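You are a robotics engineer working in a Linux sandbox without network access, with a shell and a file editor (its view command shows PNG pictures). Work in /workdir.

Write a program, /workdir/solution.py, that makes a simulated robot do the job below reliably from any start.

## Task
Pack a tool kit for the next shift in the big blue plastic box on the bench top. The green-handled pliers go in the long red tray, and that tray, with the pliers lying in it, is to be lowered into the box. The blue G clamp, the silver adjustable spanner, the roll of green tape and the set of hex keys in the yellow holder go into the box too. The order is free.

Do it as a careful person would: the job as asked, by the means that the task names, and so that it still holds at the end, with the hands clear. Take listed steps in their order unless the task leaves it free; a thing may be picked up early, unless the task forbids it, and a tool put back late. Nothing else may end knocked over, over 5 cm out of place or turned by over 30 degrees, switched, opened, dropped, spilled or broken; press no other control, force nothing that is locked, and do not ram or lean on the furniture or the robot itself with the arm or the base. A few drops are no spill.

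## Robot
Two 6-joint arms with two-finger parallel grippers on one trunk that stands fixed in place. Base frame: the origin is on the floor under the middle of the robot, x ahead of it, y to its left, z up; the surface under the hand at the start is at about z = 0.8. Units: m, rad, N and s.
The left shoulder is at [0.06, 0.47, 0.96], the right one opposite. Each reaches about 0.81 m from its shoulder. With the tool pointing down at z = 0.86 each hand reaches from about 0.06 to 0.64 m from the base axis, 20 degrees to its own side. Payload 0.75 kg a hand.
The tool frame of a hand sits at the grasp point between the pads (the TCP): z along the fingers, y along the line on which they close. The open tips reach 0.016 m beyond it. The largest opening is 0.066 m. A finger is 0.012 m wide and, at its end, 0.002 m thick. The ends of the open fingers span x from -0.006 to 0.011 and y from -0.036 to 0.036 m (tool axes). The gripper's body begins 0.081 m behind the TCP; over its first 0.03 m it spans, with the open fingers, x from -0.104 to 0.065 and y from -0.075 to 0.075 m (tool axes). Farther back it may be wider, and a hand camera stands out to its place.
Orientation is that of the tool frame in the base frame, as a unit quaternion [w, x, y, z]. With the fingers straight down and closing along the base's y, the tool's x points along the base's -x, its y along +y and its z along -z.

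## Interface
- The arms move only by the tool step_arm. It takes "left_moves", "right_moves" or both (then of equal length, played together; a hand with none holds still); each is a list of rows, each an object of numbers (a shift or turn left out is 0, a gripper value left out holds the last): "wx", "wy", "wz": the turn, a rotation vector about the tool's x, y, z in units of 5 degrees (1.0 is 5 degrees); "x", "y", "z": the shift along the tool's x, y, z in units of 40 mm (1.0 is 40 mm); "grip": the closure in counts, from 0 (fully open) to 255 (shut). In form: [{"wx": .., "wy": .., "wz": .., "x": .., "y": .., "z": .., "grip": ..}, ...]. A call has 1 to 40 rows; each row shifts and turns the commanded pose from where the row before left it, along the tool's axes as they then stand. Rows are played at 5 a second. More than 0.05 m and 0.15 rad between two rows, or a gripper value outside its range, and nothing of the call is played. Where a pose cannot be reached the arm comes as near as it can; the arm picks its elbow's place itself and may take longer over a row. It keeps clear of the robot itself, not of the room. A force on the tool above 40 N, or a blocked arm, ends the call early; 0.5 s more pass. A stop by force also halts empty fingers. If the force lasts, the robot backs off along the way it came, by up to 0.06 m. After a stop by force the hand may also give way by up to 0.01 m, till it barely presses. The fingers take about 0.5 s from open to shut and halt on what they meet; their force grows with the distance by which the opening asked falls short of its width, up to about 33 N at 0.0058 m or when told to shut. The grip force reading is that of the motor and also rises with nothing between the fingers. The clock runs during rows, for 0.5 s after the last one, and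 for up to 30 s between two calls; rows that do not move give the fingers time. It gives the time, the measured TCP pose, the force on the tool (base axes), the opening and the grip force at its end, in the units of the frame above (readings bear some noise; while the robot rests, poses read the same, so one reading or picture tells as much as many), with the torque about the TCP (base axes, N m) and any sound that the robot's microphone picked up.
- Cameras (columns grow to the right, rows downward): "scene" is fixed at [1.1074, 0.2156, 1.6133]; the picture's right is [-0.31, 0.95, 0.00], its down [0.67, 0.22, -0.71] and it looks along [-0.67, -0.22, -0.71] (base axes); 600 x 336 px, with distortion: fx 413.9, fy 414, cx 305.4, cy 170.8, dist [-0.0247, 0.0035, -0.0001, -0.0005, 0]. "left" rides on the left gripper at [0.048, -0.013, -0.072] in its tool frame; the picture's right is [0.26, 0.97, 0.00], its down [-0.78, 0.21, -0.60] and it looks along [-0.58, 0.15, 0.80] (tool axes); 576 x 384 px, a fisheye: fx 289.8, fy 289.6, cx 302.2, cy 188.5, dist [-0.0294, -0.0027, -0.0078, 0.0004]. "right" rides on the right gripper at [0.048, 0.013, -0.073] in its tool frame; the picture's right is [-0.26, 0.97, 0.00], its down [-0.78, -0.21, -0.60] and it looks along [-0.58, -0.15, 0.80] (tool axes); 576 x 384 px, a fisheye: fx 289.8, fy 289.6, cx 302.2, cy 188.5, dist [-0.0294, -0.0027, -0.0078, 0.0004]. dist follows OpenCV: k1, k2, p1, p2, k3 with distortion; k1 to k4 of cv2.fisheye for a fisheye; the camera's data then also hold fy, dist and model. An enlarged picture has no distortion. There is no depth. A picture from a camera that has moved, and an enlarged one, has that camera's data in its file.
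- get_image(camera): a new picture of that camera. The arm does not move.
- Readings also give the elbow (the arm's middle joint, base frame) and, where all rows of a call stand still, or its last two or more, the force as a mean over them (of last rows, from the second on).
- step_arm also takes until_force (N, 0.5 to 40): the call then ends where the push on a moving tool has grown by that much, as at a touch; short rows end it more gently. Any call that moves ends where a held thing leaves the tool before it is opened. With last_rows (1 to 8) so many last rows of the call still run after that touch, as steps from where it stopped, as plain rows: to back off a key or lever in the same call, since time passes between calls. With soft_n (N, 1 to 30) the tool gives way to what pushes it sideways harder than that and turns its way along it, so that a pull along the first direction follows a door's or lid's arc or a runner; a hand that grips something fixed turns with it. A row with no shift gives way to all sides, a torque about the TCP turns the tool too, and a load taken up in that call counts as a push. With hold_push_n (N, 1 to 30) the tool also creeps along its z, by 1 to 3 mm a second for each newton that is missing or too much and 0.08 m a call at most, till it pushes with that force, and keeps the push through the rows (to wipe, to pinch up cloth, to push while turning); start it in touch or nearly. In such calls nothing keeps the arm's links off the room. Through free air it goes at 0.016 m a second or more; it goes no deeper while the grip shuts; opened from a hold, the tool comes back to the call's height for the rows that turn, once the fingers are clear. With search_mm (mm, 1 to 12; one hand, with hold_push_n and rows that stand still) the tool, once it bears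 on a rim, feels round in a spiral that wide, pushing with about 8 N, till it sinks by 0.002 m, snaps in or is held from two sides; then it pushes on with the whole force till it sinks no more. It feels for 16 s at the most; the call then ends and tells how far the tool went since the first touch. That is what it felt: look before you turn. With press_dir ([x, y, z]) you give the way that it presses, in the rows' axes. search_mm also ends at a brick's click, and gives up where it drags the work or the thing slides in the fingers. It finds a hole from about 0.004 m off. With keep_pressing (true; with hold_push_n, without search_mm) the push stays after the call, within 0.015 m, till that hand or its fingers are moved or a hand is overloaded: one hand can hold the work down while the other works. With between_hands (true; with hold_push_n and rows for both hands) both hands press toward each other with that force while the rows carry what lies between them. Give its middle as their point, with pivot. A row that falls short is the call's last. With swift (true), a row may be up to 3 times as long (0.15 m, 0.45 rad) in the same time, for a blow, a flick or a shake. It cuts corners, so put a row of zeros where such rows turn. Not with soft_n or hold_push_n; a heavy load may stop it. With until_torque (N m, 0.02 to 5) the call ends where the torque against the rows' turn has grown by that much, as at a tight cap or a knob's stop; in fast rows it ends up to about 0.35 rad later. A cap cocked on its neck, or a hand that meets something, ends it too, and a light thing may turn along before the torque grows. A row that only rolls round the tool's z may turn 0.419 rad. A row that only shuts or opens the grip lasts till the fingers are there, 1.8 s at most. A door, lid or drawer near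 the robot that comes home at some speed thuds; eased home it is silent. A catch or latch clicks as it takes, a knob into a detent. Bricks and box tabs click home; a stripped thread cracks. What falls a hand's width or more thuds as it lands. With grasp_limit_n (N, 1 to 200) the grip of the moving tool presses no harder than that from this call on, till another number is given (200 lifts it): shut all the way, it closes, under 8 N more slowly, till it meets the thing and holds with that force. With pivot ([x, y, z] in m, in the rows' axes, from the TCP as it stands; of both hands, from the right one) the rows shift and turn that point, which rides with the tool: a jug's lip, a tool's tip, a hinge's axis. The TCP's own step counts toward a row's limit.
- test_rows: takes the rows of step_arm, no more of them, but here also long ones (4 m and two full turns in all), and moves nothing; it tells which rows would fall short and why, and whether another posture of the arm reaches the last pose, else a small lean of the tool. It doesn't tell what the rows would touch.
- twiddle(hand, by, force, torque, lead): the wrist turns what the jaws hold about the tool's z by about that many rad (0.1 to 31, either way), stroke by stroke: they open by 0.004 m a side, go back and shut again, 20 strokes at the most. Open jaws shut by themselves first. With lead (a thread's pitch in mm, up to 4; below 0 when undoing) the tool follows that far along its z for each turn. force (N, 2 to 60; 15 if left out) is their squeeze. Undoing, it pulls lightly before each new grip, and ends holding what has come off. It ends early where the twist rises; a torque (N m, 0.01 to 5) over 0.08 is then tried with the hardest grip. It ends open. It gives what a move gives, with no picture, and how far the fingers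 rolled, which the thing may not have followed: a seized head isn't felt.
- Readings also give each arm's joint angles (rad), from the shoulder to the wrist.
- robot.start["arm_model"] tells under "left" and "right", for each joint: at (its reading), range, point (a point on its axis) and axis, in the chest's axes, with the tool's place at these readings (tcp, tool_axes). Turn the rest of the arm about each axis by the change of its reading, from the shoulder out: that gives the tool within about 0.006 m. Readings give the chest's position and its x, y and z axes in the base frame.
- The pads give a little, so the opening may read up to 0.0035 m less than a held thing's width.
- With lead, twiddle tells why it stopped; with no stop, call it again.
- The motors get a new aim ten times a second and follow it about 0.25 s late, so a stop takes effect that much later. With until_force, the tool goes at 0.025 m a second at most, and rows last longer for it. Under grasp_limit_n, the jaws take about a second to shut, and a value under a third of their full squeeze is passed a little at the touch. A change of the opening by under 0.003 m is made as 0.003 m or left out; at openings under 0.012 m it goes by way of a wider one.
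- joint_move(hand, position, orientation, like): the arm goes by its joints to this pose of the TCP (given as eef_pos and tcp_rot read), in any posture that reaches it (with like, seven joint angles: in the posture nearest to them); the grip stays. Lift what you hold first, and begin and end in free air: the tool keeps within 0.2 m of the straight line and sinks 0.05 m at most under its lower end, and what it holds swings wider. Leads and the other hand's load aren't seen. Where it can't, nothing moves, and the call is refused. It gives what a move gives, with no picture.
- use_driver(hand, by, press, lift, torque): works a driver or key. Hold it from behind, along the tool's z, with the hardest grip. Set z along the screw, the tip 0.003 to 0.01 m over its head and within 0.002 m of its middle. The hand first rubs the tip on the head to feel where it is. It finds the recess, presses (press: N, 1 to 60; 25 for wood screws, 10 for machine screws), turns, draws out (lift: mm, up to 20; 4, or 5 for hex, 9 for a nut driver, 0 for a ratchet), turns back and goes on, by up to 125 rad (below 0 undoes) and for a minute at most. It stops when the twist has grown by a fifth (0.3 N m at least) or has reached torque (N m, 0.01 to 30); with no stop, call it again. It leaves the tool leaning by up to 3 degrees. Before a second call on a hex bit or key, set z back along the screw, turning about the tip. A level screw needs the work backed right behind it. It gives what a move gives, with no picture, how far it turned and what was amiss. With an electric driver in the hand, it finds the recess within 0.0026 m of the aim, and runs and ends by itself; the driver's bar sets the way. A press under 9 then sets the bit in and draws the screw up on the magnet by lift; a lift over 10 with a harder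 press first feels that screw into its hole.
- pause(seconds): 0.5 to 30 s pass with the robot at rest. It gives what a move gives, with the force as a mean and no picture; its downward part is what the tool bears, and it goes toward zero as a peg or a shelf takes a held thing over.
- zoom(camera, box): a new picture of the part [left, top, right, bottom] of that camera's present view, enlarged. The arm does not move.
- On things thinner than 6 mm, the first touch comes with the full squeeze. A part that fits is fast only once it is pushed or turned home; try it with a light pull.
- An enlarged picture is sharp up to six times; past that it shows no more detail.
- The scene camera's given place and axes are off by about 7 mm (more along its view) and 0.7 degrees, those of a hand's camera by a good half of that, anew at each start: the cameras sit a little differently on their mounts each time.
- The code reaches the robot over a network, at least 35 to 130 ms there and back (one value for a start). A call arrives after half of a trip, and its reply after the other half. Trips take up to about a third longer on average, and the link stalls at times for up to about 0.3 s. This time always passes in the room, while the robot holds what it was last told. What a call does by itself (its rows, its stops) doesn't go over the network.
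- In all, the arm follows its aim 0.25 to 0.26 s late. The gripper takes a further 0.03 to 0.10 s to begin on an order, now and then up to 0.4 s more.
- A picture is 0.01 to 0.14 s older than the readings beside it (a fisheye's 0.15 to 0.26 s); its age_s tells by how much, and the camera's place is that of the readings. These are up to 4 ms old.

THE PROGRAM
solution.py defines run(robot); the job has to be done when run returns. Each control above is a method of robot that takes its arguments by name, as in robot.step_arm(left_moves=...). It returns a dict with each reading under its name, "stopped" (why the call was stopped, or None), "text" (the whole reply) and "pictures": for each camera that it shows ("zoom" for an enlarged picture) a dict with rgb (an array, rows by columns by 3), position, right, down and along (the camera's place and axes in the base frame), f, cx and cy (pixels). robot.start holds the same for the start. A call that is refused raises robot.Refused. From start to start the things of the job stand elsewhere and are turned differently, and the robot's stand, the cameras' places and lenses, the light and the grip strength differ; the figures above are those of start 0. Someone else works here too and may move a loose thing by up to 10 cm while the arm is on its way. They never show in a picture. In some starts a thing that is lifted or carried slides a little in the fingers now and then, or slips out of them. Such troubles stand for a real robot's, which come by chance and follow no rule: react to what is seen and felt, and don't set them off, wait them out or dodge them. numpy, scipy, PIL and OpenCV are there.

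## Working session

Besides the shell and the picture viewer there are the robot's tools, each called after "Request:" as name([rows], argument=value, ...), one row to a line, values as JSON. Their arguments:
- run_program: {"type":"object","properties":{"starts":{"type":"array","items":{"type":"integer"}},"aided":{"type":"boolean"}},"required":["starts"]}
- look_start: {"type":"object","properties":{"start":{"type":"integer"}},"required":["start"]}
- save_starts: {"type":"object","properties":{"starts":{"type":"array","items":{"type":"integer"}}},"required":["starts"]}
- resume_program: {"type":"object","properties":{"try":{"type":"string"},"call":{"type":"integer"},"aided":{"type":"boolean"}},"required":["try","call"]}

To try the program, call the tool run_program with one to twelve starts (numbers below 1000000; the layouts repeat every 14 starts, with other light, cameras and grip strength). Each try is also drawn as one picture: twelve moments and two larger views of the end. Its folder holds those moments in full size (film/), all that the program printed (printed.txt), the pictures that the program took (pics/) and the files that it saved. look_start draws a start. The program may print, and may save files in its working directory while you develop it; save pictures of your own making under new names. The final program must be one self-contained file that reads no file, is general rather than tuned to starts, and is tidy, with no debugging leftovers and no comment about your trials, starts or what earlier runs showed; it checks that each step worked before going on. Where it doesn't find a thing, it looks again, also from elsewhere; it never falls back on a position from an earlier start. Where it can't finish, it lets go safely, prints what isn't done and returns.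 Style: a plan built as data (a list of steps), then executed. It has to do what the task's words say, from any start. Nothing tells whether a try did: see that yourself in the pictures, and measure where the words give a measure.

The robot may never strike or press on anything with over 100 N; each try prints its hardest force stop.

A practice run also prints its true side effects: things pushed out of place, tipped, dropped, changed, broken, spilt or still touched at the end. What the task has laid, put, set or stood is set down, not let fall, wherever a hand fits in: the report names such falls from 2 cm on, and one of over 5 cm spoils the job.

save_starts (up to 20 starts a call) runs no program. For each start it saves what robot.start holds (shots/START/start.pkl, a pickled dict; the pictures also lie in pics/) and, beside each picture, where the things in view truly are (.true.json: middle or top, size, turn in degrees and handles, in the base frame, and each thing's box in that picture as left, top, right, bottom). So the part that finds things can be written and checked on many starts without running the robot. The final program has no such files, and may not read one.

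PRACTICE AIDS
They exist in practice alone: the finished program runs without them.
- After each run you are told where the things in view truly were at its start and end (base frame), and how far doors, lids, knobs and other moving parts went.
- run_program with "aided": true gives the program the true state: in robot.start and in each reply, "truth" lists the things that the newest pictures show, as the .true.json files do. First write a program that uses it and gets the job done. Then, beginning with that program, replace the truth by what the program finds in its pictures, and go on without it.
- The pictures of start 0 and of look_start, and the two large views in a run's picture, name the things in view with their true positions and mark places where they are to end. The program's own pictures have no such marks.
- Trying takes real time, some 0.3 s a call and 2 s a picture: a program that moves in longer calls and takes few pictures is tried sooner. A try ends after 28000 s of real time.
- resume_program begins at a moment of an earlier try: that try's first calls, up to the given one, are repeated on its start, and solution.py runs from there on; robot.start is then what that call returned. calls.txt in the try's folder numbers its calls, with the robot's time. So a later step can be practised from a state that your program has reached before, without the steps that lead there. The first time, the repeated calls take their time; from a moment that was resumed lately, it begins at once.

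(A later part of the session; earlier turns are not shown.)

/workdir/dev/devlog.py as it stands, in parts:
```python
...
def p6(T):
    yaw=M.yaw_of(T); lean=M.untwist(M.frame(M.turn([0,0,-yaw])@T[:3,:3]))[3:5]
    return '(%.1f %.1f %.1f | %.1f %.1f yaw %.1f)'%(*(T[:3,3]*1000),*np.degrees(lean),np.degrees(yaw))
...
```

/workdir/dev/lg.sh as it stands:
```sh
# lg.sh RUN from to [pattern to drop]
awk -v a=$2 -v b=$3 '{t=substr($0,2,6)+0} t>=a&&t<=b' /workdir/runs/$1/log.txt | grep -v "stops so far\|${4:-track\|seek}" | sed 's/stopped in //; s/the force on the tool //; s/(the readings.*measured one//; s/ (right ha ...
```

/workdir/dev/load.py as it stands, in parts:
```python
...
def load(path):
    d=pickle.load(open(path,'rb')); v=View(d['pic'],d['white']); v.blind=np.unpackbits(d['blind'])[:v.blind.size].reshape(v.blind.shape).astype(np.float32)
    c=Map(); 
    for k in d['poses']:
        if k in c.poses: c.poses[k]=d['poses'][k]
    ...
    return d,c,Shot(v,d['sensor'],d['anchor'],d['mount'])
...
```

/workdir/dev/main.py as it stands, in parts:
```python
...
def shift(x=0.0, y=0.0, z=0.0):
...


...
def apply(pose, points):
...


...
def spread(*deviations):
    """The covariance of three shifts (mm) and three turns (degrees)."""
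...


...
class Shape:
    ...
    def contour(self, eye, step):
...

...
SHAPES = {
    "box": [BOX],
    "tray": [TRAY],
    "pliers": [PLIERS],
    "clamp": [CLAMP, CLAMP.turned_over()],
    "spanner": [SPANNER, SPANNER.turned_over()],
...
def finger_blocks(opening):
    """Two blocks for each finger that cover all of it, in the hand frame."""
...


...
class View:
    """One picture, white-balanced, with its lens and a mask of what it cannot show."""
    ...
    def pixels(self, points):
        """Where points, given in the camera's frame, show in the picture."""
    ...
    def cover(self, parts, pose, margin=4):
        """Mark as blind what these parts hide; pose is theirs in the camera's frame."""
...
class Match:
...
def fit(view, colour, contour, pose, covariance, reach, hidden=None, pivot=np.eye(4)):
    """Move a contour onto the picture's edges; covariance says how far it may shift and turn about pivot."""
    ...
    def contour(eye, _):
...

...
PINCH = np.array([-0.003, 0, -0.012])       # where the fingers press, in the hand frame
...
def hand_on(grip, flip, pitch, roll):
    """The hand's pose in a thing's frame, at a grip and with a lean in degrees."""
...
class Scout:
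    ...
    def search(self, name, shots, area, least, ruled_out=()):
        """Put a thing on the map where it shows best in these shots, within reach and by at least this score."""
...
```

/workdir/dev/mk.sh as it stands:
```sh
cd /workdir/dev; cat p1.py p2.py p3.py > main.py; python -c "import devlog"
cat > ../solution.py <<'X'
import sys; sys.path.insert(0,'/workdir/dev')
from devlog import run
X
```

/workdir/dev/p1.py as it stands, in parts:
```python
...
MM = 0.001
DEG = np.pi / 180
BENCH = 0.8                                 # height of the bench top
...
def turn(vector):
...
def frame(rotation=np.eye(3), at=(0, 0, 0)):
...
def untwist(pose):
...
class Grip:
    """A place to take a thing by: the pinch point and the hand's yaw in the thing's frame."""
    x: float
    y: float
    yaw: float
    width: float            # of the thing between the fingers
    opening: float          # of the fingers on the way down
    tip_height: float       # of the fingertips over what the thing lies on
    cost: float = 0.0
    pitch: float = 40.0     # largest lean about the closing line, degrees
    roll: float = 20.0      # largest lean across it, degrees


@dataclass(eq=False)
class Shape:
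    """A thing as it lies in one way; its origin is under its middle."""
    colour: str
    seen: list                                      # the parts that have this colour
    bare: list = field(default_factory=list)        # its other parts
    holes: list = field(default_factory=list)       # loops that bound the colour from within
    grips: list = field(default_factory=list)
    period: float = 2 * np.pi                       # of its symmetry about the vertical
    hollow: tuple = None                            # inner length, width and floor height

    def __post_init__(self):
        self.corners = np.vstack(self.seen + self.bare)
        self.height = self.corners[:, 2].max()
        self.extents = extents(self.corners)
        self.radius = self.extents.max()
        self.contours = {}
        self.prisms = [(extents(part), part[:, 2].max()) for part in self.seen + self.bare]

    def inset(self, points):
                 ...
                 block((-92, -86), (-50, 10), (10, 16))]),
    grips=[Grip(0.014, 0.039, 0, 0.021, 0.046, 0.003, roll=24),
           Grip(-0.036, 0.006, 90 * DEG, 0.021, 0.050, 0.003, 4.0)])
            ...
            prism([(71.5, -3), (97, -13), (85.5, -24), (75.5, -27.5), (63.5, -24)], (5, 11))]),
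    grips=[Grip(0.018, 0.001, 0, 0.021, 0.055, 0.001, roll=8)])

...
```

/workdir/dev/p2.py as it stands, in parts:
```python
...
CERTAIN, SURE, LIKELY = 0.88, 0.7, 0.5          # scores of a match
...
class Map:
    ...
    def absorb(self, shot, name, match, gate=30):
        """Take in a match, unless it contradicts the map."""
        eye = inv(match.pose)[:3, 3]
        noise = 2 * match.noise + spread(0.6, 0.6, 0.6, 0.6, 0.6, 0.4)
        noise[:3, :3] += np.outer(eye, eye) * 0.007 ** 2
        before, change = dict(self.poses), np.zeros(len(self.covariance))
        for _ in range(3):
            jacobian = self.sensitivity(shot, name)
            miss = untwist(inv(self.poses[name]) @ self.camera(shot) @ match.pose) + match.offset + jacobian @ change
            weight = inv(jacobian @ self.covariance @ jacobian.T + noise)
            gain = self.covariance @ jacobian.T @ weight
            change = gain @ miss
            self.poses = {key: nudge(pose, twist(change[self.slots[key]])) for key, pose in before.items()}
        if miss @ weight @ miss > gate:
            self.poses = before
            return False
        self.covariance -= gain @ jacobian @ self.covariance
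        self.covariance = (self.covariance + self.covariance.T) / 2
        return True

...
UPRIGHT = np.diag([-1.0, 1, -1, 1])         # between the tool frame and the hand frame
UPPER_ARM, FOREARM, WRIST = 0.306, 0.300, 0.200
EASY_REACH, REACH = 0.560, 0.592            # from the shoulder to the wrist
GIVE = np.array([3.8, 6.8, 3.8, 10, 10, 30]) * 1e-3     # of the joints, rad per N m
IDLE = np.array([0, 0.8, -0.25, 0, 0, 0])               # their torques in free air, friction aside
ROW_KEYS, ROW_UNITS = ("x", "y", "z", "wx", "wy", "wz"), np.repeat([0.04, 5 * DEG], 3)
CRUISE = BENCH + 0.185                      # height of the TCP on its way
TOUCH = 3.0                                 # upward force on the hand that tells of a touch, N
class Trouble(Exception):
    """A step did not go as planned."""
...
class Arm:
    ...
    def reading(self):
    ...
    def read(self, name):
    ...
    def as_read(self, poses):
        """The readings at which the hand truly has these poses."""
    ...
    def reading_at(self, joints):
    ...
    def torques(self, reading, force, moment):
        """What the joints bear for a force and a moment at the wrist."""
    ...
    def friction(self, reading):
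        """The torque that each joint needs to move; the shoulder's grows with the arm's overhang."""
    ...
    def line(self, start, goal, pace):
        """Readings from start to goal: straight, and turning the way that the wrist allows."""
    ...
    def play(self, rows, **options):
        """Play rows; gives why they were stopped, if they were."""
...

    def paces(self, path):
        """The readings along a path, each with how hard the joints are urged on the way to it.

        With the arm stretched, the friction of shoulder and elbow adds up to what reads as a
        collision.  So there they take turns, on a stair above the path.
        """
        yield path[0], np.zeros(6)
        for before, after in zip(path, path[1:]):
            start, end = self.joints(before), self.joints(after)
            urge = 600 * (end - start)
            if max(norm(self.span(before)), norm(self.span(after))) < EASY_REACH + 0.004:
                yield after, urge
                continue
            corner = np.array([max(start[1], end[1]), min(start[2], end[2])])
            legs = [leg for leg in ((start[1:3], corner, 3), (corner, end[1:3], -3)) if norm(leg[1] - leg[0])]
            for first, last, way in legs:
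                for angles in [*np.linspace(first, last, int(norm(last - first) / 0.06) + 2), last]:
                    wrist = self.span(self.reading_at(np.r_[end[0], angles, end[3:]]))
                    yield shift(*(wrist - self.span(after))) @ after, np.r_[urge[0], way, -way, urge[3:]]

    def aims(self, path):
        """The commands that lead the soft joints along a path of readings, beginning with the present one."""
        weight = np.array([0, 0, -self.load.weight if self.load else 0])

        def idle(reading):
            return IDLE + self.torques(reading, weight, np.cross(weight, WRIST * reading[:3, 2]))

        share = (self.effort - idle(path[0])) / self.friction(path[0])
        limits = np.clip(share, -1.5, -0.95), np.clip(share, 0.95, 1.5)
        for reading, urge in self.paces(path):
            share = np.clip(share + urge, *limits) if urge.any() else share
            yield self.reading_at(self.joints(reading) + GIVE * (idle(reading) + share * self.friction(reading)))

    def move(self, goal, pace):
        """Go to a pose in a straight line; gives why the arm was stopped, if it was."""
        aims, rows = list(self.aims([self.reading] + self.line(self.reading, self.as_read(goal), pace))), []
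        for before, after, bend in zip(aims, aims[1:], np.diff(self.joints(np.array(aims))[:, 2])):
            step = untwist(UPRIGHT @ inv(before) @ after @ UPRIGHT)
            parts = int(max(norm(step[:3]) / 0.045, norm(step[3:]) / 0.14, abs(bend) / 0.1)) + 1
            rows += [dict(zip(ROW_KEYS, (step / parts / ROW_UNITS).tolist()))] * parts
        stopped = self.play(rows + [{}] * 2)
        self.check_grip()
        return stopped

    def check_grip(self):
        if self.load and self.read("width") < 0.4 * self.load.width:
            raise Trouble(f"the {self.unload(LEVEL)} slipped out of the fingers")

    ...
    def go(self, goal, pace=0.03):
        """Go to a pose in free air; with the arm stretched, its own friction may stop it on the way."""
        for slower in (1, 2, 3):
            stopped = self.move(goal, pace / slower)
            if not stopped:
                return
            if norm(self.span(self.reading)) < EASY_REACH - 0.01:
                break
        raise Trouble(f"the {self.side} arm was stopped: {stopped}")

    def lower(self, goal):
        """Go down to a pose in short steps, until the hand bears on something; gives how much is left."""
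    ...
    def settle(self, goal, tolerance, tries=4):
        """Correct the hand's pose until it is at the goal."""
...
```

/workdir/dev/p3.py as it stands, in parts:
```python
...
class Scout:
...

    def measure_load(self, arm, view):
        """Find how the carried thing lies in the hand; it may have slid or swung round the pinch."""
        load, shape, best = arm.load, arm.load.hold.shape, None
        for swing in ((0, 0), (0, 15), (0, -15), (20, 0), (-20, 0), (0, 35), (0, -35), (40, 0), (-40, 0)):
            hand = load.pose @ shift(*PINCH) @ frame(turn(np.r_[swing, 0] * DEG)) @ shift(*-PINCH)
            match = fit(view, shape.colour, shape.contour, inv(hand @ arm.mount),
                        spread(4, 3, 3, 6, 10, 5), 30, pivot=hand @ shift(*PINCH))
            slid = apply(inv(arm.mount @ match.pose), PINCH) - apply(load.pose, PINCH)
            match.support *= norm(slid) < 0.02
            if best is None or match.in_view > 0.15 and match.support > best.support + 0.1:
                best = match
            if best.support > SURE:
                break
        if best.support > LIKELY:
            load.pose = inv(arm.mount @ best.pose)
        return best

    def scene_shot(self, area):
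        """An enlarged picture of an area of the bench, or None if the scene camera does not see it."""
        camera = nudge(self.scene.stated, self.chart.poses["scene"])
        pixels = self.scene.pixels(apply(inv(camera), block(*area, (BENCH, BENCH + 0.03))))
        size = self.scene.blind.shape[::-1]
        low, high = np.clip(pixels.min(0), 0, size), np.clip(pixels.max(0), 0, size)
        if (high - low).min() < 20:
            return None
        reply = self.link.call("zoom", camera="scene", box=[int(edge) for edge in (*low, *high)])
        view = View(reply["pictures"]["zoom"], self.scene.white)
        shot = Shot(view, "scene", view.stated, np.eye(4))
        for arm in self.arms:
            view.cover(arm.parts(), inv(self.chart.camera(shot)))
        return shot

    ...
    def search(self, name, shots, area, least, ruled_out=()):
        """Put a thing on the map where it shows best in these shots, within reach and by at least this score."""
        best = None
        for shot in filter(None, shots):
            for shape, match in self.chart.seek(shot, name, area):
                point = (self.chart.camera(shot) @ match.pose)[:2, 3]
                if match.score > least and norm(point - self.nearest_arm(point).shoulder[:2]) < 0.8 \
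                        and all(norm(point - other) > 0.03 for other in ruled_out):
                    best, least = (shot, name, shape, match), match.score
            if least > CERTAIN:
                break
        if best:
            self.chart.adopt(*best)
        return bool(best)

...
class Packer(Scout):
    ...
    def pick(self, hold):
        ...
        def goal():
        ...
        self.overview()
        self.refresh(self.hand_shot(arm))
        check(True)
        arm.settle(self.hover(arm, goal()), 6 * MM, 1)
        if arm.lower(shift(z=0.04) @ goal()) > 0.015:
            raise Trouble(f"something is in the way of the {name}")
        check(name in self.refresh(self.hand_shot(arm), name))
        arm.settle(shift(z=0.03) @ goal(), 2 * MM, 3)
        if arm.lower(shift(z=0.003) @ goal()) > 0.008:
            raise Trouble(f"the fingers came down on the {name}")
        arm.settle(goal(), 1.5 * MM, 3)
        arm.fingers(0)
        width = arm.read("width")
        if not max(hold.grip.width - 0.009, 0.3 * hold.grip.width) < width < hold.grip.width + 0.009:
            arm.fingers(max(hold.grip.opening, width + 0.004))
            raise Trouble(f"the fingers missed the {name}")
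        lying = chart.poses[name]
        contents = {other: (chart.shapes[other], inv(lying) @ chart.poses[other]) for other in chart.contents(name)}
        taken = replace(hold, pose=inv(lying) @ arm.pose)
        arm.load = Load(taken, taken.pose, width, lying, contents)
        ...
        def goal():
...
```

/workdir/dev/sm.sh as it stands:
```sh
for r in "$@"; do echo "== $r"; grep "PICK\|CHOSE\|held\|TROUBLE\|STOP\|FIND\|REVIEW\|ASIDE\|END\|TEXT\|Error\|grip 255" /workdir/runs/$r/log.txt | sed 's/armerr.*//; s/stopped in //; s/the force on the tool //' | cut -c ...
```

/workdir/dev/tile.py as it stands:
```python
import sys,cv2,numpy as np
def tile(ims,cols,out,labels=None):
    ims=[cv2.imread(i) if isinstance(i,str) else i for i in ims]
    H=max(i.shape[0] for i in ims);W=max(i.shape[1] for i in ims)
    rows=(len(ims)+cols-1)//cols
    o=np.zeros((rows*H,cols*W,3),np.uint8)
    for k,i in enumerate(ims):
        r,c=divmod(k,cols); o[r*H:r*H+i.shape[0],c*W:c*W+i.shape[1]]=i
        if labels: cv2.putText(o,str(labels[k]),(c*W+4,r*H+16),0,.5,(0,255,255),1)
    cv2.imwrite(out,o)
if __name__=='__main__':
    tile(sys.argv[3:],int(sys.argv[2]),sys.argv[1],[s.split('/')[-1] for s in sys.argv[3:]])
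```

View /workdir/runs/010_start0/film.png

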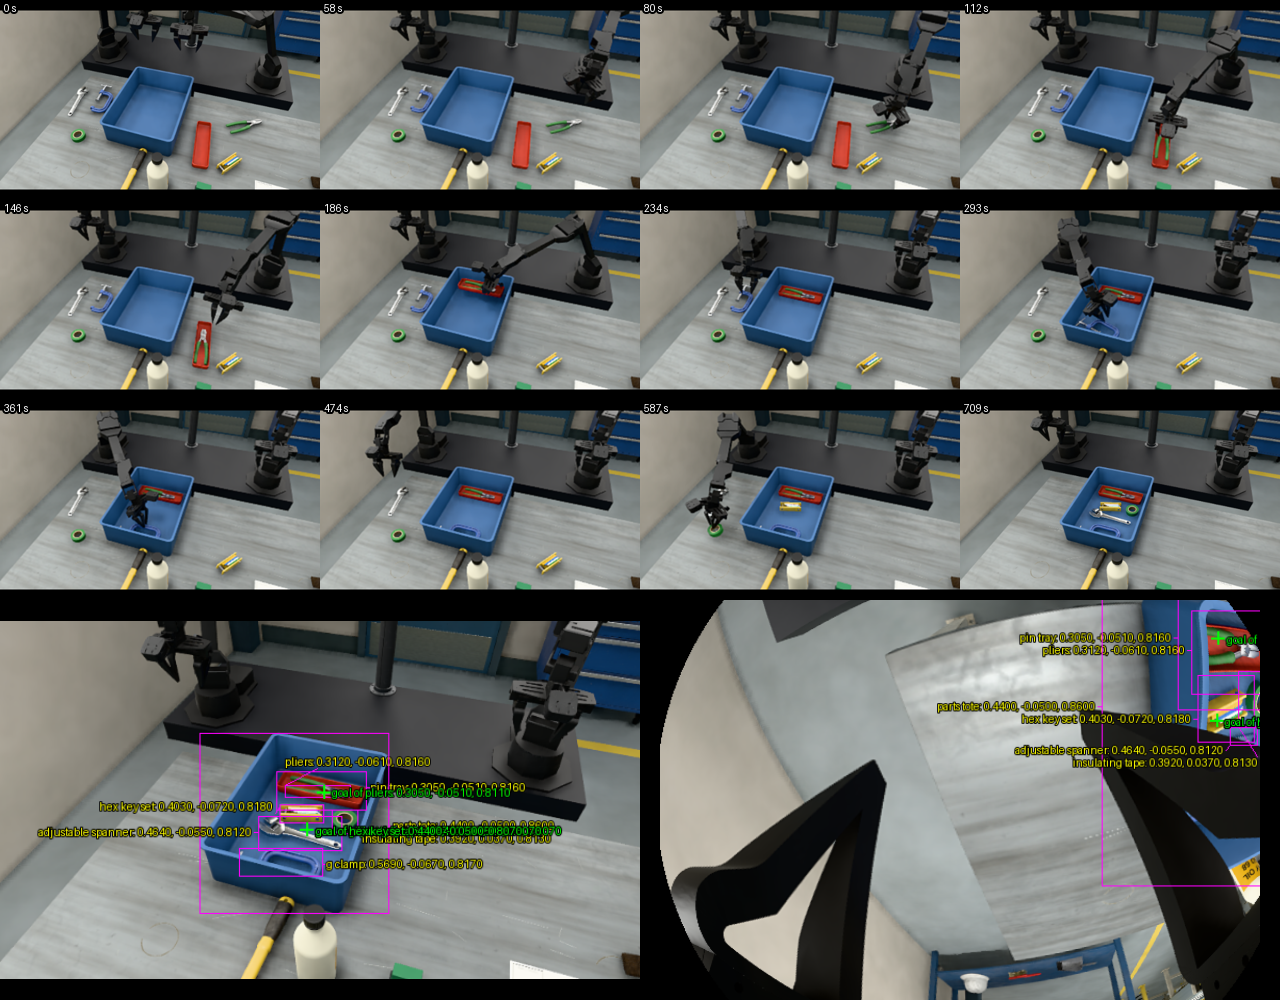

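```bash
cd /workdir/dev; sh lg.sh 010_start0 249 268 | grep -v TEXT| cut -c1-200; sh lg.sh 010_start0 376 406 "seek\|track [^s]\|scene" | cut -c1-175; sh lg.sh 010_start0 650 666 "seek\|track [^s]\|scene" | cut -c1-175
python - <<'E'
import pickle,cv2,numpy as np
from tile import tile
tile([f'../runs/010_start0/ov/{n:03d}.jpg' for n in (89,90,92,94)],2,'t.png')
E
```

```text
[ 249.3]   v39 held 0.90/0.55 in hand (-19.2 -39.4 -12.9 | -2.2 24.0 yaw 0.0) world (409.4 -333.9 832.7 | -3.2 0.4 yaw 4.4)
[ 249.3] LAY
[ 249.3] CHOSE clamp 1 (-24.0 -120.0 5.0 | 0.0 0.0 yaw -15.0) L 584
[ 254.1]    #157 r11 F [  2   2 -15] w 21.5 -> (418.4 -293.3 985.0 | -1.0 -23.6 yaw 5.0) miss [0.1 0.7 4. ] 0.6 L389 b19.1/5.2
[ 262.1]    #158 r37 F [-25 -19 -10] w 21.5 -> (524.8 -50.5 985.0 | 0.1 -25.1 yaw 75.6) miss [-1.2  1.2  2.3] 0.7 L593 b4.6/-7.3
[ 263.4]   v41 held 0.84/0.55 in hand (-19.4 -39.4 -12.9 | -1.8 24.0 yaw 0.0) world (558.5 -70.6 967.2 | -1.2 -0.7 yaw 75.1)
[ 265.0]    #162 r20 F [-21 -16 -12] w 21.5 STOP row 4: passed its limit at 40 N  -> (523.8 -49.2 966.5 | 0.5 -24.8 yaw 75.4) miss [ 0.8  0.6 20.6] 0.3 L594 b6.0/-5.8
[ 267.9]    #163 r32 F [-26 -21 -12] w 21.5 STOP row 11: passed its limit at 40 N  -> (523.8 -49.2 966.5 | 0.5 -24.8 yaw 75.4) miss [ 0.5  1.5 10.9] 0.7 L592 b4.0/-7.9
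[ 376.1]   v53 right track spanner 0.80/1.00 ok (464.1 -448.9 800.4 | -0.4 0.0 yaw -169.9) err [0.1 1.1 0.4] yaw 0.1
[ 376.1] CHOSE spanner 4 (0.0 -36.0 5.0 | 0.0 0.0 yaw 180.0) L 561
[ 376.1] PICK spanner right cost 0.20 hand (18.9 1.0 18.7 | 0.0 -18.0 yaw 180.0) armerr [-2.1  1.1  2.8] [-0.9  0.8  5.5]
[ 379.3]    #235 r2 F [10 -1 -3] w 54.4 grip 43 gf 0.0
[ 380.9]    #236 r5 F [1 1 7] w 54.4 -> (442.5 -456.1 985.0 | 0.4 -17.9 yaw 10.3) miss [-0.4  0.2  1.4] 0.5 L381 b0.0/-14.0
[ 382.2]   v55 right track spanner 0.89/0.49 ok (460.8 -450.4 800.3 | -0.4 -0.1 yaw -169.9) err [-3.2 -0.4  0.3] yaw 0.1
[ 383.8]    #240 r4 F [0 0 8] w 54.4 -> (443.2 -452.9 976.3 | -0.2 -17.2 yaw 9.7) miss [ 0.8 -0.2  1.4] 0.2 L376 b-0.5/-14.5
[ 385.2]    #241 r4 F [1 1 7] w 54.4 -> (443.1 -453.1 964.5 | -0.1 -17.2 yaw 9.7) miss [-0.5  0.  -0.4] 0.6 L367 b-0.6/-14.6
[ 386.6]    #242 r4 F [ 1 -2  7] w 54.4 -> (443.0 -453.3 952.8 | -0.1 -17.3 yaw 9.8) miss [ 0.2 -0.9  1.2] 0.4 L362 b-0.6/-14.6
[ 387.9]    #243 r4 F [ 2 -1  6] w 54.4 -> (442.9 -453.5 941.1 | -0.0 -17.4 yaw 9.8) miss [-0.1  0.1 -0.3] 0.4 L356 b-0.4/-14.4
[ 389.3]    #244 r4 F [1 1 7] w 54.4 -> (442.7 -453.7 929.3 | 0.0 -17.5 yaw 9.8) miss [-0.7  0.7 -1. ] 0.2 L350 b-0.6/-14.7
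[ 390.7]    #245 r4 F [ 2 -1  8] w 54.4 -> (442.6 -454.0 917.6 | 0.1 -17.5 yaw 9.9) miss [1.  1.  0.6] 0.2 L346 b-0.6/-14.6
[ 392.1]    #246 r4 F [1 2 8] w 54.4 -> (442.5 -454.2 905.9 | 0.1 -17.6 yaw 9.9) miss [ 0.1 -1.1  0.5] 0.2 L341 b-0.7/-14.8
[ 393.5]    #247 r4 F [2 0 8] w 54.4 -> (442.4 -454.4 894.1 | 0.2 -17.7 yaw 9.9) miss [-0.9 -0.6  0.5] 0.4 L336 b-0.5/-14.6
[ 394.9]    #248 r4 F [2 0 6] w 54.4 -> (442.3 -454.6 882.4 | 0.3 -17.7 yaw 10.0) miss [ 0.  -0.  -0.8] 0.1 L332 b-0.4/-14.5
[ 396.2]    #249 r4 F [2 0 8] w 54.4 -> (442.2 -454.8 870.7 | 0.3 -17.8 yaw 10.0) miss [0.  0.3 0.4] 0.2 L328 b-1.2/-15.3
[ 397.6]    #250 r4 F [ 2 -1  8] w 54.4 -> (442.1 -455.0 858.9 | 0.4 -17.9 yaw 10.0) miss [ 0.5  0.4 -1.5] 0.3 L325 b-0.6/-14.7
[ 398.7]   v56 right track spanner 0.87/0.69 FAIL (460.4 -450.6 800.2 | -0.4 -0.1 yaw -169.9) err [-3.6 -0.6  0.2] yaw 0.1
[ 398.7]   v56 adopt spanner (482.6 -447.6 799.8 | -0.0 0.1 yaw -170.1) err [18.6  2.4 -0.2] yaw -0.1
[ 400.7]    #253 r3 F [-13   2   5] w 54.4 -> (462.0 -451.2 848.4 | 0.0 -18.1 yaw 10.1) miss [1.7 0.4 1.1] 0.8 L337 b-0.4/-14.2
[ 401.9]    #254 r3 F [14 -1 -6] w 54.4 -> (462.0 -451.2 848.4 | 0.0 -18.1 yaw 10.1) miss [-1.3 -1.4 -0.7] 0.3 L332 b13.2/-0.7
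[ 403.1]    #255 r3 F [-10   0  -1] w 54.4 -> (462.0 -451.2 848.4 | 0.0 -18.1 yaw 10.1) miss [0.4 0.2 1.3] 0.2 L334 b4.2/-9.6
[ 404.2]    #256 r3 F [-2 -1  5] w 54.4 -> (462.2 -451.0 840.2 | 0.1 -18.1 yaw 9.9) miss [-1.6  0.8  0.4] 0.2 L332 b-1.1/-15.0
[ 405.4]    #257 r3 F [-5  0 20] w 54.4 -> (462.1 -451.1 830.8 | 0.0 -18.1 yaw 10.0) miss [ 0.3 -0.1  4.3] 0.5 L331 b-11.4/-25.3
[ 405.4] TROUBLE the fingers came down on the spanner
[ 650.5]    #427 r4 F [3 0 7] w 54.8 -> (447.2 -455.2 858.6 | 0.1 -18.1 yaw 10.5) miss [ 0.1 -0.5 -1. ] 0.2 L343 b-0.9/-14.7
[ 651.6]   v89 right track spanner 0.90/0.65 ok (463.8 -452.7 799.9 | -0.1 0.0 yaw -169.8) err [-0.2 -2.7 -0.1] yaw 0.2
[ 653.1]    #430 r3 F [-13   0   1] w 54.8 -> (445.4 -457.0 848.6 | 0.1 -18.0 yaw 10.2) miss [0.4 1.2 0.9] 0.2 L345 b-0.6/-14.3
[ 654.3]    #431 r3 F [4 0 6] w 54.8 -> (445.7 -456.2 840.2 | 0.1 -18.0 yaw 10.3) miss [ 0.  -0.7 -1.7] 0.3 L342 b-0.3/-14.0
[ 655.5]    #432 r3 F [ 1 -1  6] w 54.8 -> (445.5 -456.6 830.9 | 0.1 -18.0 yaw 10.2) miss [-0.8 -0.1 -0.2] 0.6 L342 b-0.7/-14.5
[ 656.7]    #433 r3 F [ 1 -2 17] w 54.4 -> (445.4 -457.0 821.6 | 0.1 -18.0 yaw 10.2) miss [ 0.8 -0.1  3. ] 0.3 L341 b-7.8/-21.6
[ 657.9]    #434 r3 F [-2 -1 21] w 54.4 -> (445.4 -457.0 818.6 | 0.1 -18.0 yaw 10.2) miss [ 0.8 -0.3  5.8] 0.6 L339 b-14.1/-27.9
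[ 659.1]    #435 r3 F [-3 -1 18] w 54.4 -> (445.4 -457.0 818.6 | 0.1 -18.0 yaw 10.2) miss [ 0.9 -0.4  6.1] 0.8 L339 b-11.7/-25.5
[ 660.2]    #436 r3 F [-13   0  14] w 54.0 -> (445.4 -457.0 818.6 | 0.1 -18.0 yaw 10.2) miss [ 1.2 -0.4  6.2] 1.3 L339 b-11.0/-24.8
[ 662.0]    #437 r2 F [-6  0  6] w 22.2 grip 255 gf 33.0
[ 664.1]    #438 r8 F [ -1  -1 -14] w 22.2 -> (449.8 -457.4 865.1 | -0.0 -19.7 yaw 10.7) miss [-2.  -0.7 -2.3] 0.4 L346 b17.2/3.4
[ 665.2]   v90 held 0.75/0.72 in hand (20.7 4.6 -31.3 | -44.2 -19.0 yaw 175.3) world (476.8 -448.1 840.5 | -44.6 2.4 yaw -165.9)
[ 665.2] LAY
[ 665.2] CHOSE spanner 1 (12.0 -36.0 5.0 | 0.0 0.0 yaw 180.0) L 567
```

View /workdir/dev/t.png

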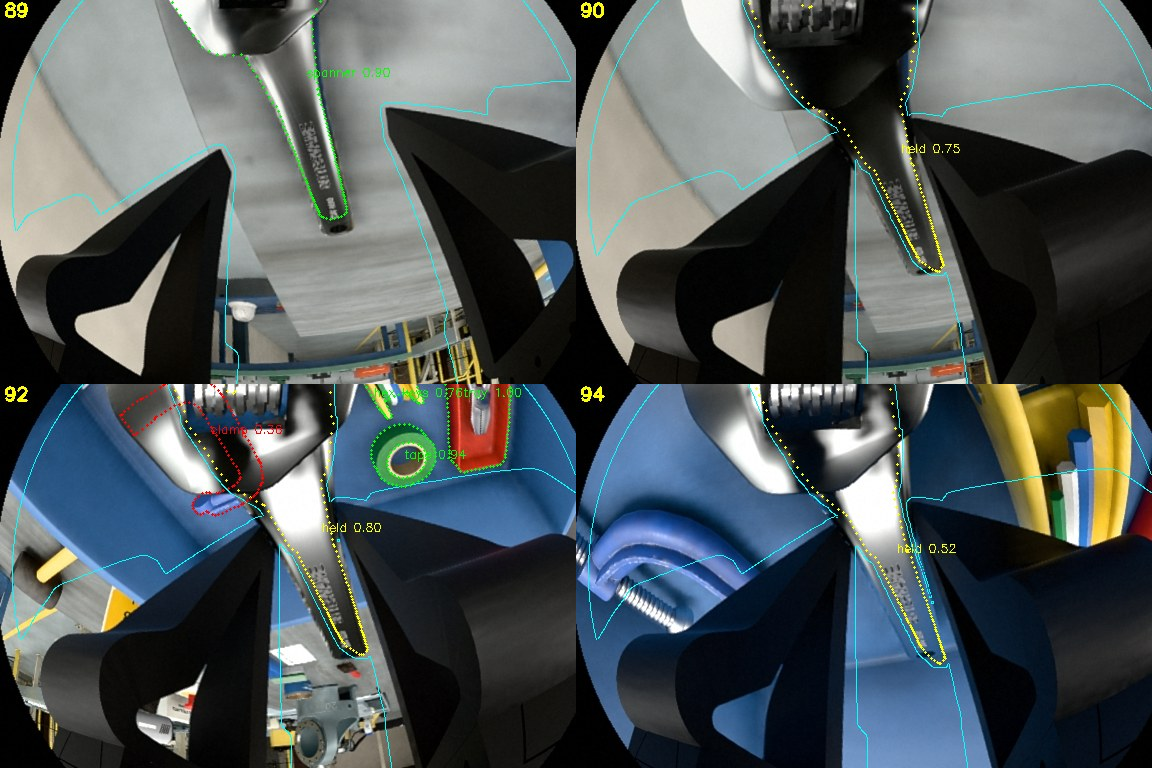

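```bash
cd /workdir/dev; cat load.py | head -40; cat > q2.py <<'E'
from main import *
import pickle,sys
from tile import tile
from devlog import p6
ims=[]
def ov(v,shape,pose,col,im):
    pts,_=shape.contour(inv(pose)[:3,3],.0012)
    for u in v.pixels(apply(pose,pts)):
        if abs(u).max()<2000: cv2.circle(im,(int(u[0]),int(u[1])),1,col,-1)
for r,n in [('010_start0',90),('010_start0',92),('010_start0',94)]+[('010_start1',int(a)) for a in sys.argv[1:]]:
    d=pickle.load(open(f'../runs/{r}/shots/{n:03d}.pkl','rb'))
    v=View(d['pic'],d['white']); name,lp,k,w=d['loads']['right']; shape=SHAPES[name][k]
    v.cover(finger_blocks(w),inv(d['mount']))
    hand=hand_on(shape.grips[0],np.pi,-18,0) if r=='010_start0' else hand_on(shape.grips[0],np.pi,0,0)
    im=np.ascontiguousarray(d['pic']['rgb'][...,::-1])
    ov(v,shape,inv(hand@d['mount']),(0,0,255),im)
    for cov,reach in ((spread(4,3,3,6,10,5),30),(spread(3,1,1,.7,5,.7),16)):
        m=fit(v,'steel',shape.contour,inv(hand@d['mount']),cov,reach,pivot=hand@shift(*PINCH))
        print(n,p6(inv(hand)),'->',p6(d['mount']@m.pose),'%.2f %.2f'%(m.support,m.in_view))
    ov(v,shape,m.pose,(0,255,0),im); ims.append(im)
tile(ims,2,'t.png')
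E
grep -A45 "PICK spanner" ../runs/010_start1/log.txt | grep "PICK\|held\|grip 255\|track span" | cut -c1-150
```

```text
from main import *
import pickle,glob
from tile import tile
np.set_printoptions(suppress=True,linewidth=200,precision=2)
def load(path):
    d=pickle.load(open(path,'rb')); v=View(d['pic'],d['white']); v.blind=np.unpackbits(d['blind'])[:v.blind.size].reshape(v.blind.shape).astype(np.float32)
    c=Map(); 
    for k in d['poses']:
        if k in c.poses: c.poses[k]=d['poses'][k]
    n=min(len(c.covariance),len(d['cov'])); c.covariance[:n,:n]=d['cov'][:n,:n]; c.shapes={n:SHAPES[n][k] for n,k in d['shapes'].items()}
    return d,c,Shot(v,d['sensor'],d['anchor'],d['mount'])
def tpose(t,name):
    P=flat(*t['centre'][:2],t['yaw']*DEG,max(t['foot_top_z'][0],.8))
    return P@shift(y=.0075) if name=='pliers' else P
def crop(shot,shape,pose,scale=None,colour=False,size=300,draw=True):
    v=shot.view; eye=inv(pose)[:3,3]; pts,ways=shape.contour(eye,.003); uv=v.pixels(apply(pose,pts))
    d,found,inv_,_=v.edges(shape.colour,pose,pts,ways,3); slack=max(1.5,1.2*MM*v.f/norm(eye))
    lo,hi=uv.min(0),uv.max(0); c=(lo+hi)/2; k=size/((hi-lo).max()*1.3)
    A=np.array([[k,0,size/2-k*c[0]],[0,k,size/2-k*c[1]]])
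    src=v.picture['rgb'][...,::-1] if not colour else cv2.cvtColor(cv2.normalize(v.colour(shape.colour),None,0,255,cv2.NORM_MINMAX).astype(np.uint8),cv2.COLOR_GRAY2BGR)
    im=cv2.warpAffine(np.ascontiguousarray(src),A,(size,size),flags=cv2.INTER_CUBIC)
    if draw:
      for u,f,i,dd in zip(uv,found,inv_,d):
        p=A@[*u,1]; cv2.circle(im,(int(p[0]),int(p[1])),1,(255,255,0) if not i else (0,255,0) if f and abs(dd)<slack else (0,255,255) if f else (0,0,255),-1)
    return im
[ 357.6] PICK spanner right cost 0.24 hand (18.9 1.0 18.7 | 0.0 -18.0 yaw 180.0) armerr [-0.4  0.4  3.3] [-0.7  5.9 12.3]
[ 362.0]   v54 scene track spanner 0.92/1.00 ok (463.5 -370.4 799.5 | -0.3 -0.3 yaw 156.8) err [ 2.5  2.6 -0.5] yaw -0.2
[ 363.4]   v55 right track spanner 0.91/0.49 ok (463.4 -370.3 799.6 | -0.3 -0.3 yaw 156.8) err [ 2.4  2.7 -0.4] yaw -0.2
[ 377.4]   v56 right track spanner 0.88/0.67 ok (462.3 -370.5 799.6 | -0.2 -0.4 yaw 157.4) err [ 1.3  2.5 -0.4] yaw 0.4
[ 386.4]    #255 r2 F [-6 -2  1] w 22.4 grip 255 gf 33.2
[ 389.7]   v57 held 0.73/0.62 in hand (4.6 -0.8 -25.6 | 4.9 -23.7 yaw 179.6) world (459.3 -367.4 838.0 | 3.3 -5.4 yaw 156.3)
[ 402.8]   v59 held 0.85/0.58 in hand (6.6 0.8 -20.6 | -3.1 -19.7 yaw 179.2) world (367.3 -3.4 963.7 | -5.5 -1.9 yaw -59.5)
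```

```bash
cd /workdir/dev; sed -i 's/hand_on(shape.grips\[0\],np.pi,0,0)/hand_on(shape.grips[0],np.pi,-18,0)/' q2.py; python q2.py 59
```

```text
90 (12.2 1.0 -23.6 | -0.0 -18.0 yaw -180.0) -> (6.3 4.5 -21.1 | -3.8 -17.3 yaw -175.9) 0.61 0.41
90 (12.2 1.0 -23.6 | -0.0 -18.0 yaw -180.0) -> (6.8 1.7 -20.3 | -0.1 -16.7 yaw -178.7) 0.81 0.45
92 (12.2 1.0 -23.6 | -0.0 -18.0 yaw -180.0) -> (7.4 1.7 -20.2 | -3.9 -16.6 yaw -179.8) 0.93 0.51
92 (12.2 1.0 -23.6 | -0.0 -18.0 yaw -180.0) -> (7.8 1.2 -21.7 | -0.3 -16.1 yaw -179.2) 0.92 0.54
94 (12.2 1.0 -23.6 | -0.0 -18.0 yaw -180.0) -> (5.3 -0.6 -25.9 | 5.8 -21.6 yaw 179.6) 0.56 0.61
94 (12.2 1.0 -23.6 | -0.0 -18.0 yaw -180.0) -> (7.0 1.0 -22.5 | -0.0 -18.1 yaw -179.9) 0.56 0.58
59 (12.2 1.0 -23.6 | -0.0 -18.0 yaw -180.0) -> (6.8 1.5 -18.4 | -5.1 -18.5 yaw 179.4) 0.88 0.49
59 (12.2 1.0 -23.6 | -0.0 -18.0 yaw -180.0) -> (7.1 1.1 -19.7 | -0.3 -17.8 yaw -179.7) 0.87 0.52
```

View /workdir/dev/t.png

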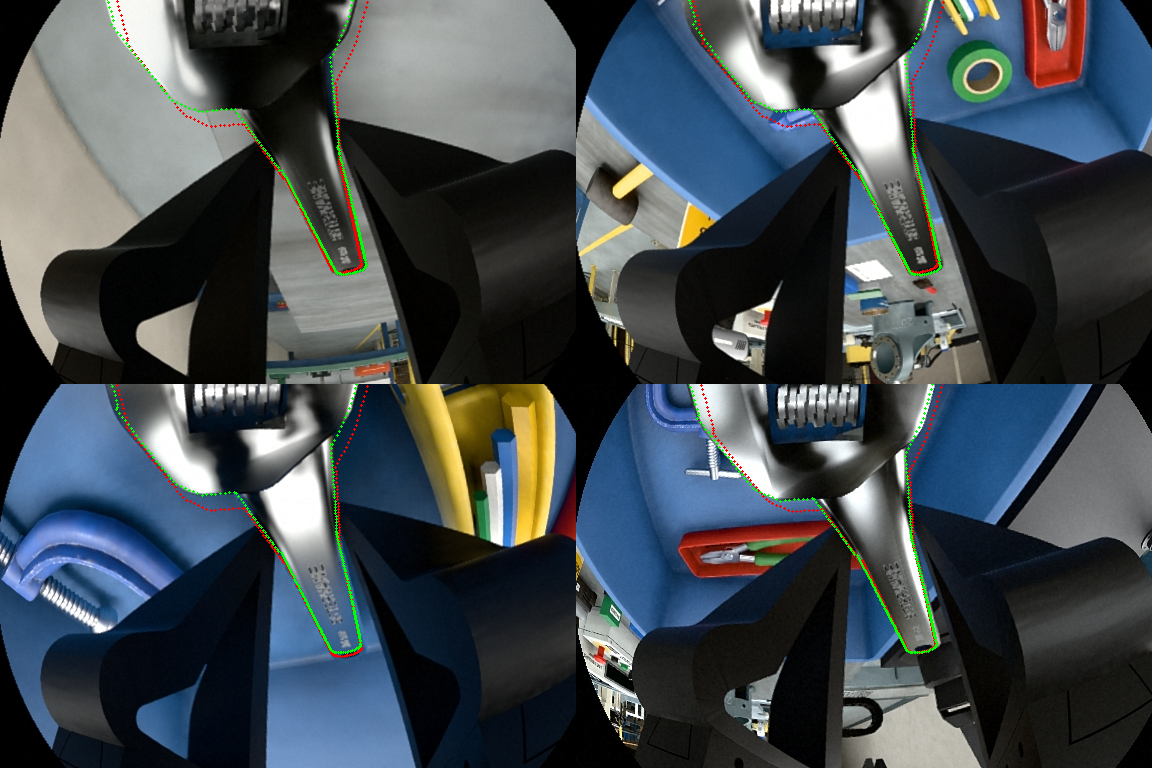

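```bash
cd /workdir/dev; python - <<'E'
import re,glob,numpy as np
rows=[]
for f in glob.glob('../runs/00[89]_*/log.txt')+glob.glob('../runs/010_*/log.txt'):
    for l in open(f):
        m=re.search(r'#(\d+) ([lr])\d+(g?) F \[\s*(-?\d+)\s+(-?\d+)\s+(-?\d+)\] w ([\d.]+)(.*?) L(\d+)',l)
        if m:
            F=np.array([int(m[k]) for k in (4,5,6)]); L=int(m[9]); side=m[2]
            p=re.search(r'-> \(([-\d.]+) ([-\d.]+)',l); u=np.array([float(p[1])-60,float(p[2])-(470 if side=='l' else -470)]); u/=np.linalg.norm(u)
            rows.append((L,F[:2]@u,F[2],'40 N' in l or '41 N' in l or '42 N' in l,f[8:18]))
for lo in range(530,600,5):
    r=[x for x in rows if lo<=x[0]<lo+5]
    if r: print(lo,len(r),'radial min %.0f max %.0f'%(min(x[1] for x in r),max(x[1] for x in r)),'stops',[(x[4][:3]+x[4][-1],int(x[1])) for x in r if x[3]])
E
sh lg.sh 010_start1 300 345 | grep "#" | cut -c1-150 | head -20
```

```text
530 11 radial min -24 max 4 stops []
535 22 radial min -23 max 23 stops []
540 25 radial min -27 max 26 stops []
545 21 radial min -24 max 7 stops []
550 15 radial min -25 max 31 stops [('0090', -8)]
555 18 radial min -27 max 29 stops [('0090', 7)]
560 29 radial min -26 max 26 stops []
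565 18 radial min -24 max 25 stops []
570 42 radial min -32 max 29 stops []
575 54 radial min -32 max 35 stops [('0090', -26), ('0090', -19)]
580 41 radial min -33 max 33 stops [('0100', 0), ('0100', -4)]
585 8 radial min -31 max 8 stops [('0100', 0), ('0100', 0)]
590 3 radial min -33 max -26 stops [('0100', -26), ('0100', -33)]
[ 300.7]    #201 r3 F [ 2  1 -3] w 50.0 -> (413.8 -206.8 825.6 | 13.8 -38.0 yaw 89.6) miss [ 1.   0.4 -0.3] 0.1 L422 b5.4/-7.4
[ 302.0]    #202 r2 F [-2 -1  0] w 21.2 grip 255 gf 32.8
[ 304.2]    #203 r8 F [  0   0 -14] w 21.2 -> (414.3 -206.1 865.2 | 13.8 -38.1 yaw 89.5) miss [-2.  -0.8 -2.7] 1.1 L426 b18.9/6.1
[ 308.8]    #206 r11 F [  0   1 -13] w 21.2 -> (412.6 -206.7 985.0 | 14.9 -37.7 yaw 88.9) miss [-1.9  0.   0. ] 0.3 L457 b18.3/5.5
[ 318.2]    #208 r1 F [-18 -26 -10] w 21.2 -> (512.5 20.6 985.0 | 17.6 -40.5 yaw -7.3) miss [ 0.8 -2.4  0.5] 0.8 L586 b4.3/-7.6
[ 322.6]    #212 r11 F [5 9 1] w 21.2 -> (513.2 18.7 965.8 | 18.0 -40.0 yaw -8.0) miss [ 1.1  2.6 -2.8] 0.6 L581 b6.5/-5.4
[ 326.0]    #213 r14 F [2 4 1] w 21.2 -> (513.1 19.1 946.0 | 17.9 -40.0 yaw -7.9) miss [2.3 0.8 8.3] 0.7 L578 b4.3/-7.6
[ 328.8]    #214 r11 F [2 3 2] w 21.2 -> (512.9 19.4 926.2 | 17.9 -40.1 yaw -7.8) miss [0.6 0.3 0.9] 0.9 L572 b4.1/-7.8
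[ 331.6]    #215 r11 F [4 5 1] w 21.2 -> (512.8 19.8 906.5 | 17.8 -40.2 yaw -7.6) miss [ 0.3  1.  -0.6] 0.5 L568 b4.9/-7.0
[ 333.8]    #216 r8 F [2 3 1] w 21.2 -> (512.6 20.1 886.7 | 17.8 -40.2 yaw -7.5) miss [0.6 0.5 2.9] 0.6 L565 b4.0/-7.8
[ 336.2]    #217 r9 F [-4 -5  1] w 21.2 -> (512.5 20.5 866.9 | 17.7 -40.3 yaw -7.4) miss [ 1.3  0.3 -0.5] 0.7 L564 b3.8/-8.1
[ 339.1]    #220 r4 F [2 4 2] w 21.2 -> (513.3 20.7 847.9 | 17.8 -40.5 yaw -7.7) miss [-0.9  1.4  3.2] 0.3 L563 b4.6/-7.2
[ 340.7]    #221 r5 F [2 4 2] w 21.2 -> (512.9 20.6 829.7 | 17.6 -40.6 yaw -7.5) miss [0.  2.  0.5] 0.8 L561 b3.6/-8.3
[ 343.7]    #224 r2 F [-2 -4 -1] w 33.2 grip 127 gf 0.0
```

```bash
cd /workdir/dev; python - <<'E'
s=open('p2.py').read()
s=s.replace("EASY_REACH, REACH = 0.560, 0.592 ","EASY_REACH, REACH = 0.560, 0.588 ")
s=s.replace("CRUISE = BENCH + 0.185 ","CRUISE = BENCH + 0.178 ")
a=s.index('    def paces(self, path):'); b=s.index('    def check_grip(self):')
s=s[:a]+'''    def aims(self, path):
        """The commands that lead the soft joints along a path of readings, beginning with the present one."""
        weight = np.array([0, 0, -self.load.weight if self.load else 0])
        idle = [IDLE + self.torques(reading, weight, np.cross(weight, WRIST * reading[:3, 2])) for reading in path]
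        joints = self.joints(np.array(path))
        shares = [(self.effort - idle[0]) / self.friction(path[0])]
        limits = np.clip(shares[0], -1.5, -0.95), np.clip(shares[0], 0.95, 1.5)
        for change in np.diff(joints, axis=0):
            shares.append(np.clip(shares[-1] + 600 * change, *limits))
        return joints + GIVE * (np.array(idle) + np.array(shares) * [self.friction(reading) for reading in path])

    def move(self, goal, pace):
        """Go to a pose in a straight line, slowly where the arm is stretched; gives why it was stopped, if it was."""
        aims, rows = self.aims([self.reading] + self.line(self.reading, self.as_read(goal), pace)), []
        for before, after in zip(aims, aims[1:]):
            step = untwist(UPRIGHT @ inv(self.reading_at(before)) @ self.reading_at(after) @ UPRIGHT)
            swing = np.abs(after - before)[1:3].max() / np.interp(after[2], (0.75, 1.0), (0.025, 0.12))
            parts = int(max(norm(step[:3]) / 0.045, norm(step[3:]) / 0.14, swing)) + 1
            rows += [dict(zip(ROW_KEYS, (step / parts / ROW_UNITS).tolist()))] * parts
        stopped = self.play(rows + [{}] * 2)
        self.check_grip()
        return stopped

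'''+s[b:]
s=s.replace('''        for slower in (1, 2, 3):
            stopped = self.move(goal, pace / slower)
''','''        for slower in range(1, 7):
            stopped = self.move(goal, pace / slower)
''')
s=s.replace('''        noise = 2 * match.noise + spread(0.6, 0.6, 0.6, 0.6, 0.6, 0.4)
        noise[:3, :3] += np.outer(eye, eye) * 0.007 ** 2
''','''        vague = self.shapes[name].vague
        noise = 2 * match.noise + spread(0.6, 0.6, 0.6, 0.6, 0.6, 0.4) * vague ** 2
        noise[:3, :3] += np.outer(eye, eye) * min(0.007 * vague, 0.006 / norm(eye)) ** 2
''')
open('p2.py','w').write(s)
s=open('p1.py').read()
s=s.replace('''    hollow: tuple = None                            # inner length, width and floor height
''','''    hollow: tuple = None                            # inner length, width and floor height
    vague: float = 1.0                              # how many times less sure its edges are
''')
s=s.replace('''    roll: float = 20.0      # largest lean across it, degrees
''','''    roll: float = 20.0      # largest lean across it, degrees
    wobble: float = 5.0     # by how much the thing may roll in the fingers, degrees
''')
s=s.replace("grips=[Grip(0.018, 0.001, 0, 0.021, 0.055, 0.001, roll=8)])","grips=[Grip(0.018, 0.001, 0, 0.022, 0.055, -0.002, roll=8, wobble=1)], vague=6)")
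s=s.replace("Grip(0.014, 0.039, 0, 0.021, 0.046, 0.003, roll=24)","Grip(0.014, 0.039, 0, 0.021, 0.046, 0.003, roll=24, wobble=15)")
open('p1.py','w').write(s)
s=open('p3.py').read()
a=s.index('    def measure_load('); b=s.index('    def scene_shot(')
s=s[:a]+'''    def measure_load(self, arm, view):
        """Find how the carried thing lies in the hand; it may have slid or swung round the pinch."""
        load, shape, wobble = arm.load, arm.load.hold.shape, arm.load.hold.grip.wobble
        matches, best = [], None
        for roll, pitch in itertools.product((0, wobble, -wobble), (0, 15, -15, 35, -35)):
            hand = load.pose @ shift(*PINCH) @ frame(turn([roll * DEG, pitch * DEG, 0])) @ shift(*-PINCH)
            match = fit(view, shape.colour, shape.contour, inv(hand @ arm.mount),
                        spread(4, 1.5, 1.5, wobble, 8, min(wobble, 4)), 22, pivot=hand @ shift(*PINCH))
            slid = apply(inv(arm.mount @ match.pose), PINCH) - apply(load.pose, PINCH)
            match.support *= norm(slid) < 0.025
            if best is None or match.in_view > 0.15 and match.support > best.support + 0.15:
                best = match
            if best.support > SURE:
                break
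        if best.support > LIKELY:
            load.pose = inv(arm.mount @ best.pose)
        return best

'''.replace("matches, best = [], None","best = None")+s[b:]
s=s.replace('''        if arm.lower(shift(z=0.003) @ goal()) > 0.008:
            raise Trouble(f"the fingers came down on the {name}")
        arm.settle(goal(), 1.5 * MM, 3)
''','''        left = arm.lower(goal())
        if left > 0.011:
            raise Trouble(f"the fingers came down on the {name}")
        arm.settle(shift(z=max(left - MM, 0)) @ goal(), 1.5 * MM, 3)
''')
open('p3.py','w').write(s)
E
sh mk.sh; sh sm.sh 010_start1 | grep -v "TEXT\|FIND" | cut -c1-135 | sed -n 5,22p
```

```text
[  74.6]   v16 held 1.00/0.13 in hand (-13.8 -31.1 -22.9 | 0.3 -0.7 yaw 179.4) world (402.8 352.9 841.2 | 0.3 -1.0 yaw 171.6)
[  94.7] CHOSE pliers 0 (-12.0 0.0 3.0 | 0.0 0.0 yaw 0.0) L 488
[  94.7] PICK pliers left cost 0.00 hand (26.0 0.0 18.0 | 0.0 0.0 yaw 180.0) 
[ 127.9]    #77 l2 F [-1  0  9] w 33.4 grip 255 gf 33.1
[ 131.2]   v22 held 0.92/0.72 in hand (25.4 0.6 -18.7 | -1.3 -0.7 yaw -178.3) world (312.2 435.2 838.9 | -1.6 -1.0 yaw -179.8)
[ 131.2] CHOSE pliers 0 (-12.0 0.0 3.0 | 0.0 0.0 yaw 0.0) L 488
[ 138.6]   v24 held 0.92/0.72 in hand (25.8 0.5 -18.3 | -1.4 -4.1 yaw -178.2) world (512.3 394.5 966.3 | -1.2 -3.0 yaw -157.9)
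[ 150.9]   v25 held 0.91/0.71 in hand (25.6 0.6 -20.4 | -1.6 -7.6 yaw -178.3) world (512.7 393.7 856.0 | -1.3 -3.1 yaw -160.7)
[ 158.6]   v26 held 0.79/0.68 in hand (21.8 0.5 -27.5 | -1.7 -29.3 yaw -179.3) world (508.4 395.2 830.6 | -1.4 -21.0 yaw -160.4)
[ 167.8]   v27 held 0.78/0.66 in hand (23.6 0.5 -29.9 | -1.7 -32.4 yaw -179.6) world (520.6 398.8 805.2 | -1.0 -2.3 yaw -159.6)
[ 180.2] CHOSE tray 63 (0.0 144.0 5.0 | 0.0 0.0 yaw 0.0) L 482
[ 180.2] PICK tray left cost 5.09 hand (45.2 -32.7 22.3 | -7.1 32.1 yaw -177.7) 
[ 188.4] TROUBLE the tray is no longer where it was
[ 193.8] CHOSE tray 14 (12.0 120.0 5.0 | 0.0 0.0 yaw -165.0) L 537
[ 193.8] PICK tray left cost 2.57 hand (-38.7 31.0 22.8 | 0.0 18.0 yaw 0.0) 
[ 217.6]    #145 l2 F [5 1 7] w 2.0 grip 255 gf 33.1
[ 220.8]   v36 held 1.00/0.13 in hand (44.2 -31.1 -6.9 | -0.3 -19.2 yaw -0.2) world (530.4 384.4 839.9 | -0.4 -1.3 yaw 19.1)
[ 220.8] CHOSE tray 1 (-12.0 120.0 5.0 | 0.0 0.0 yaw -165.0) L 521
```

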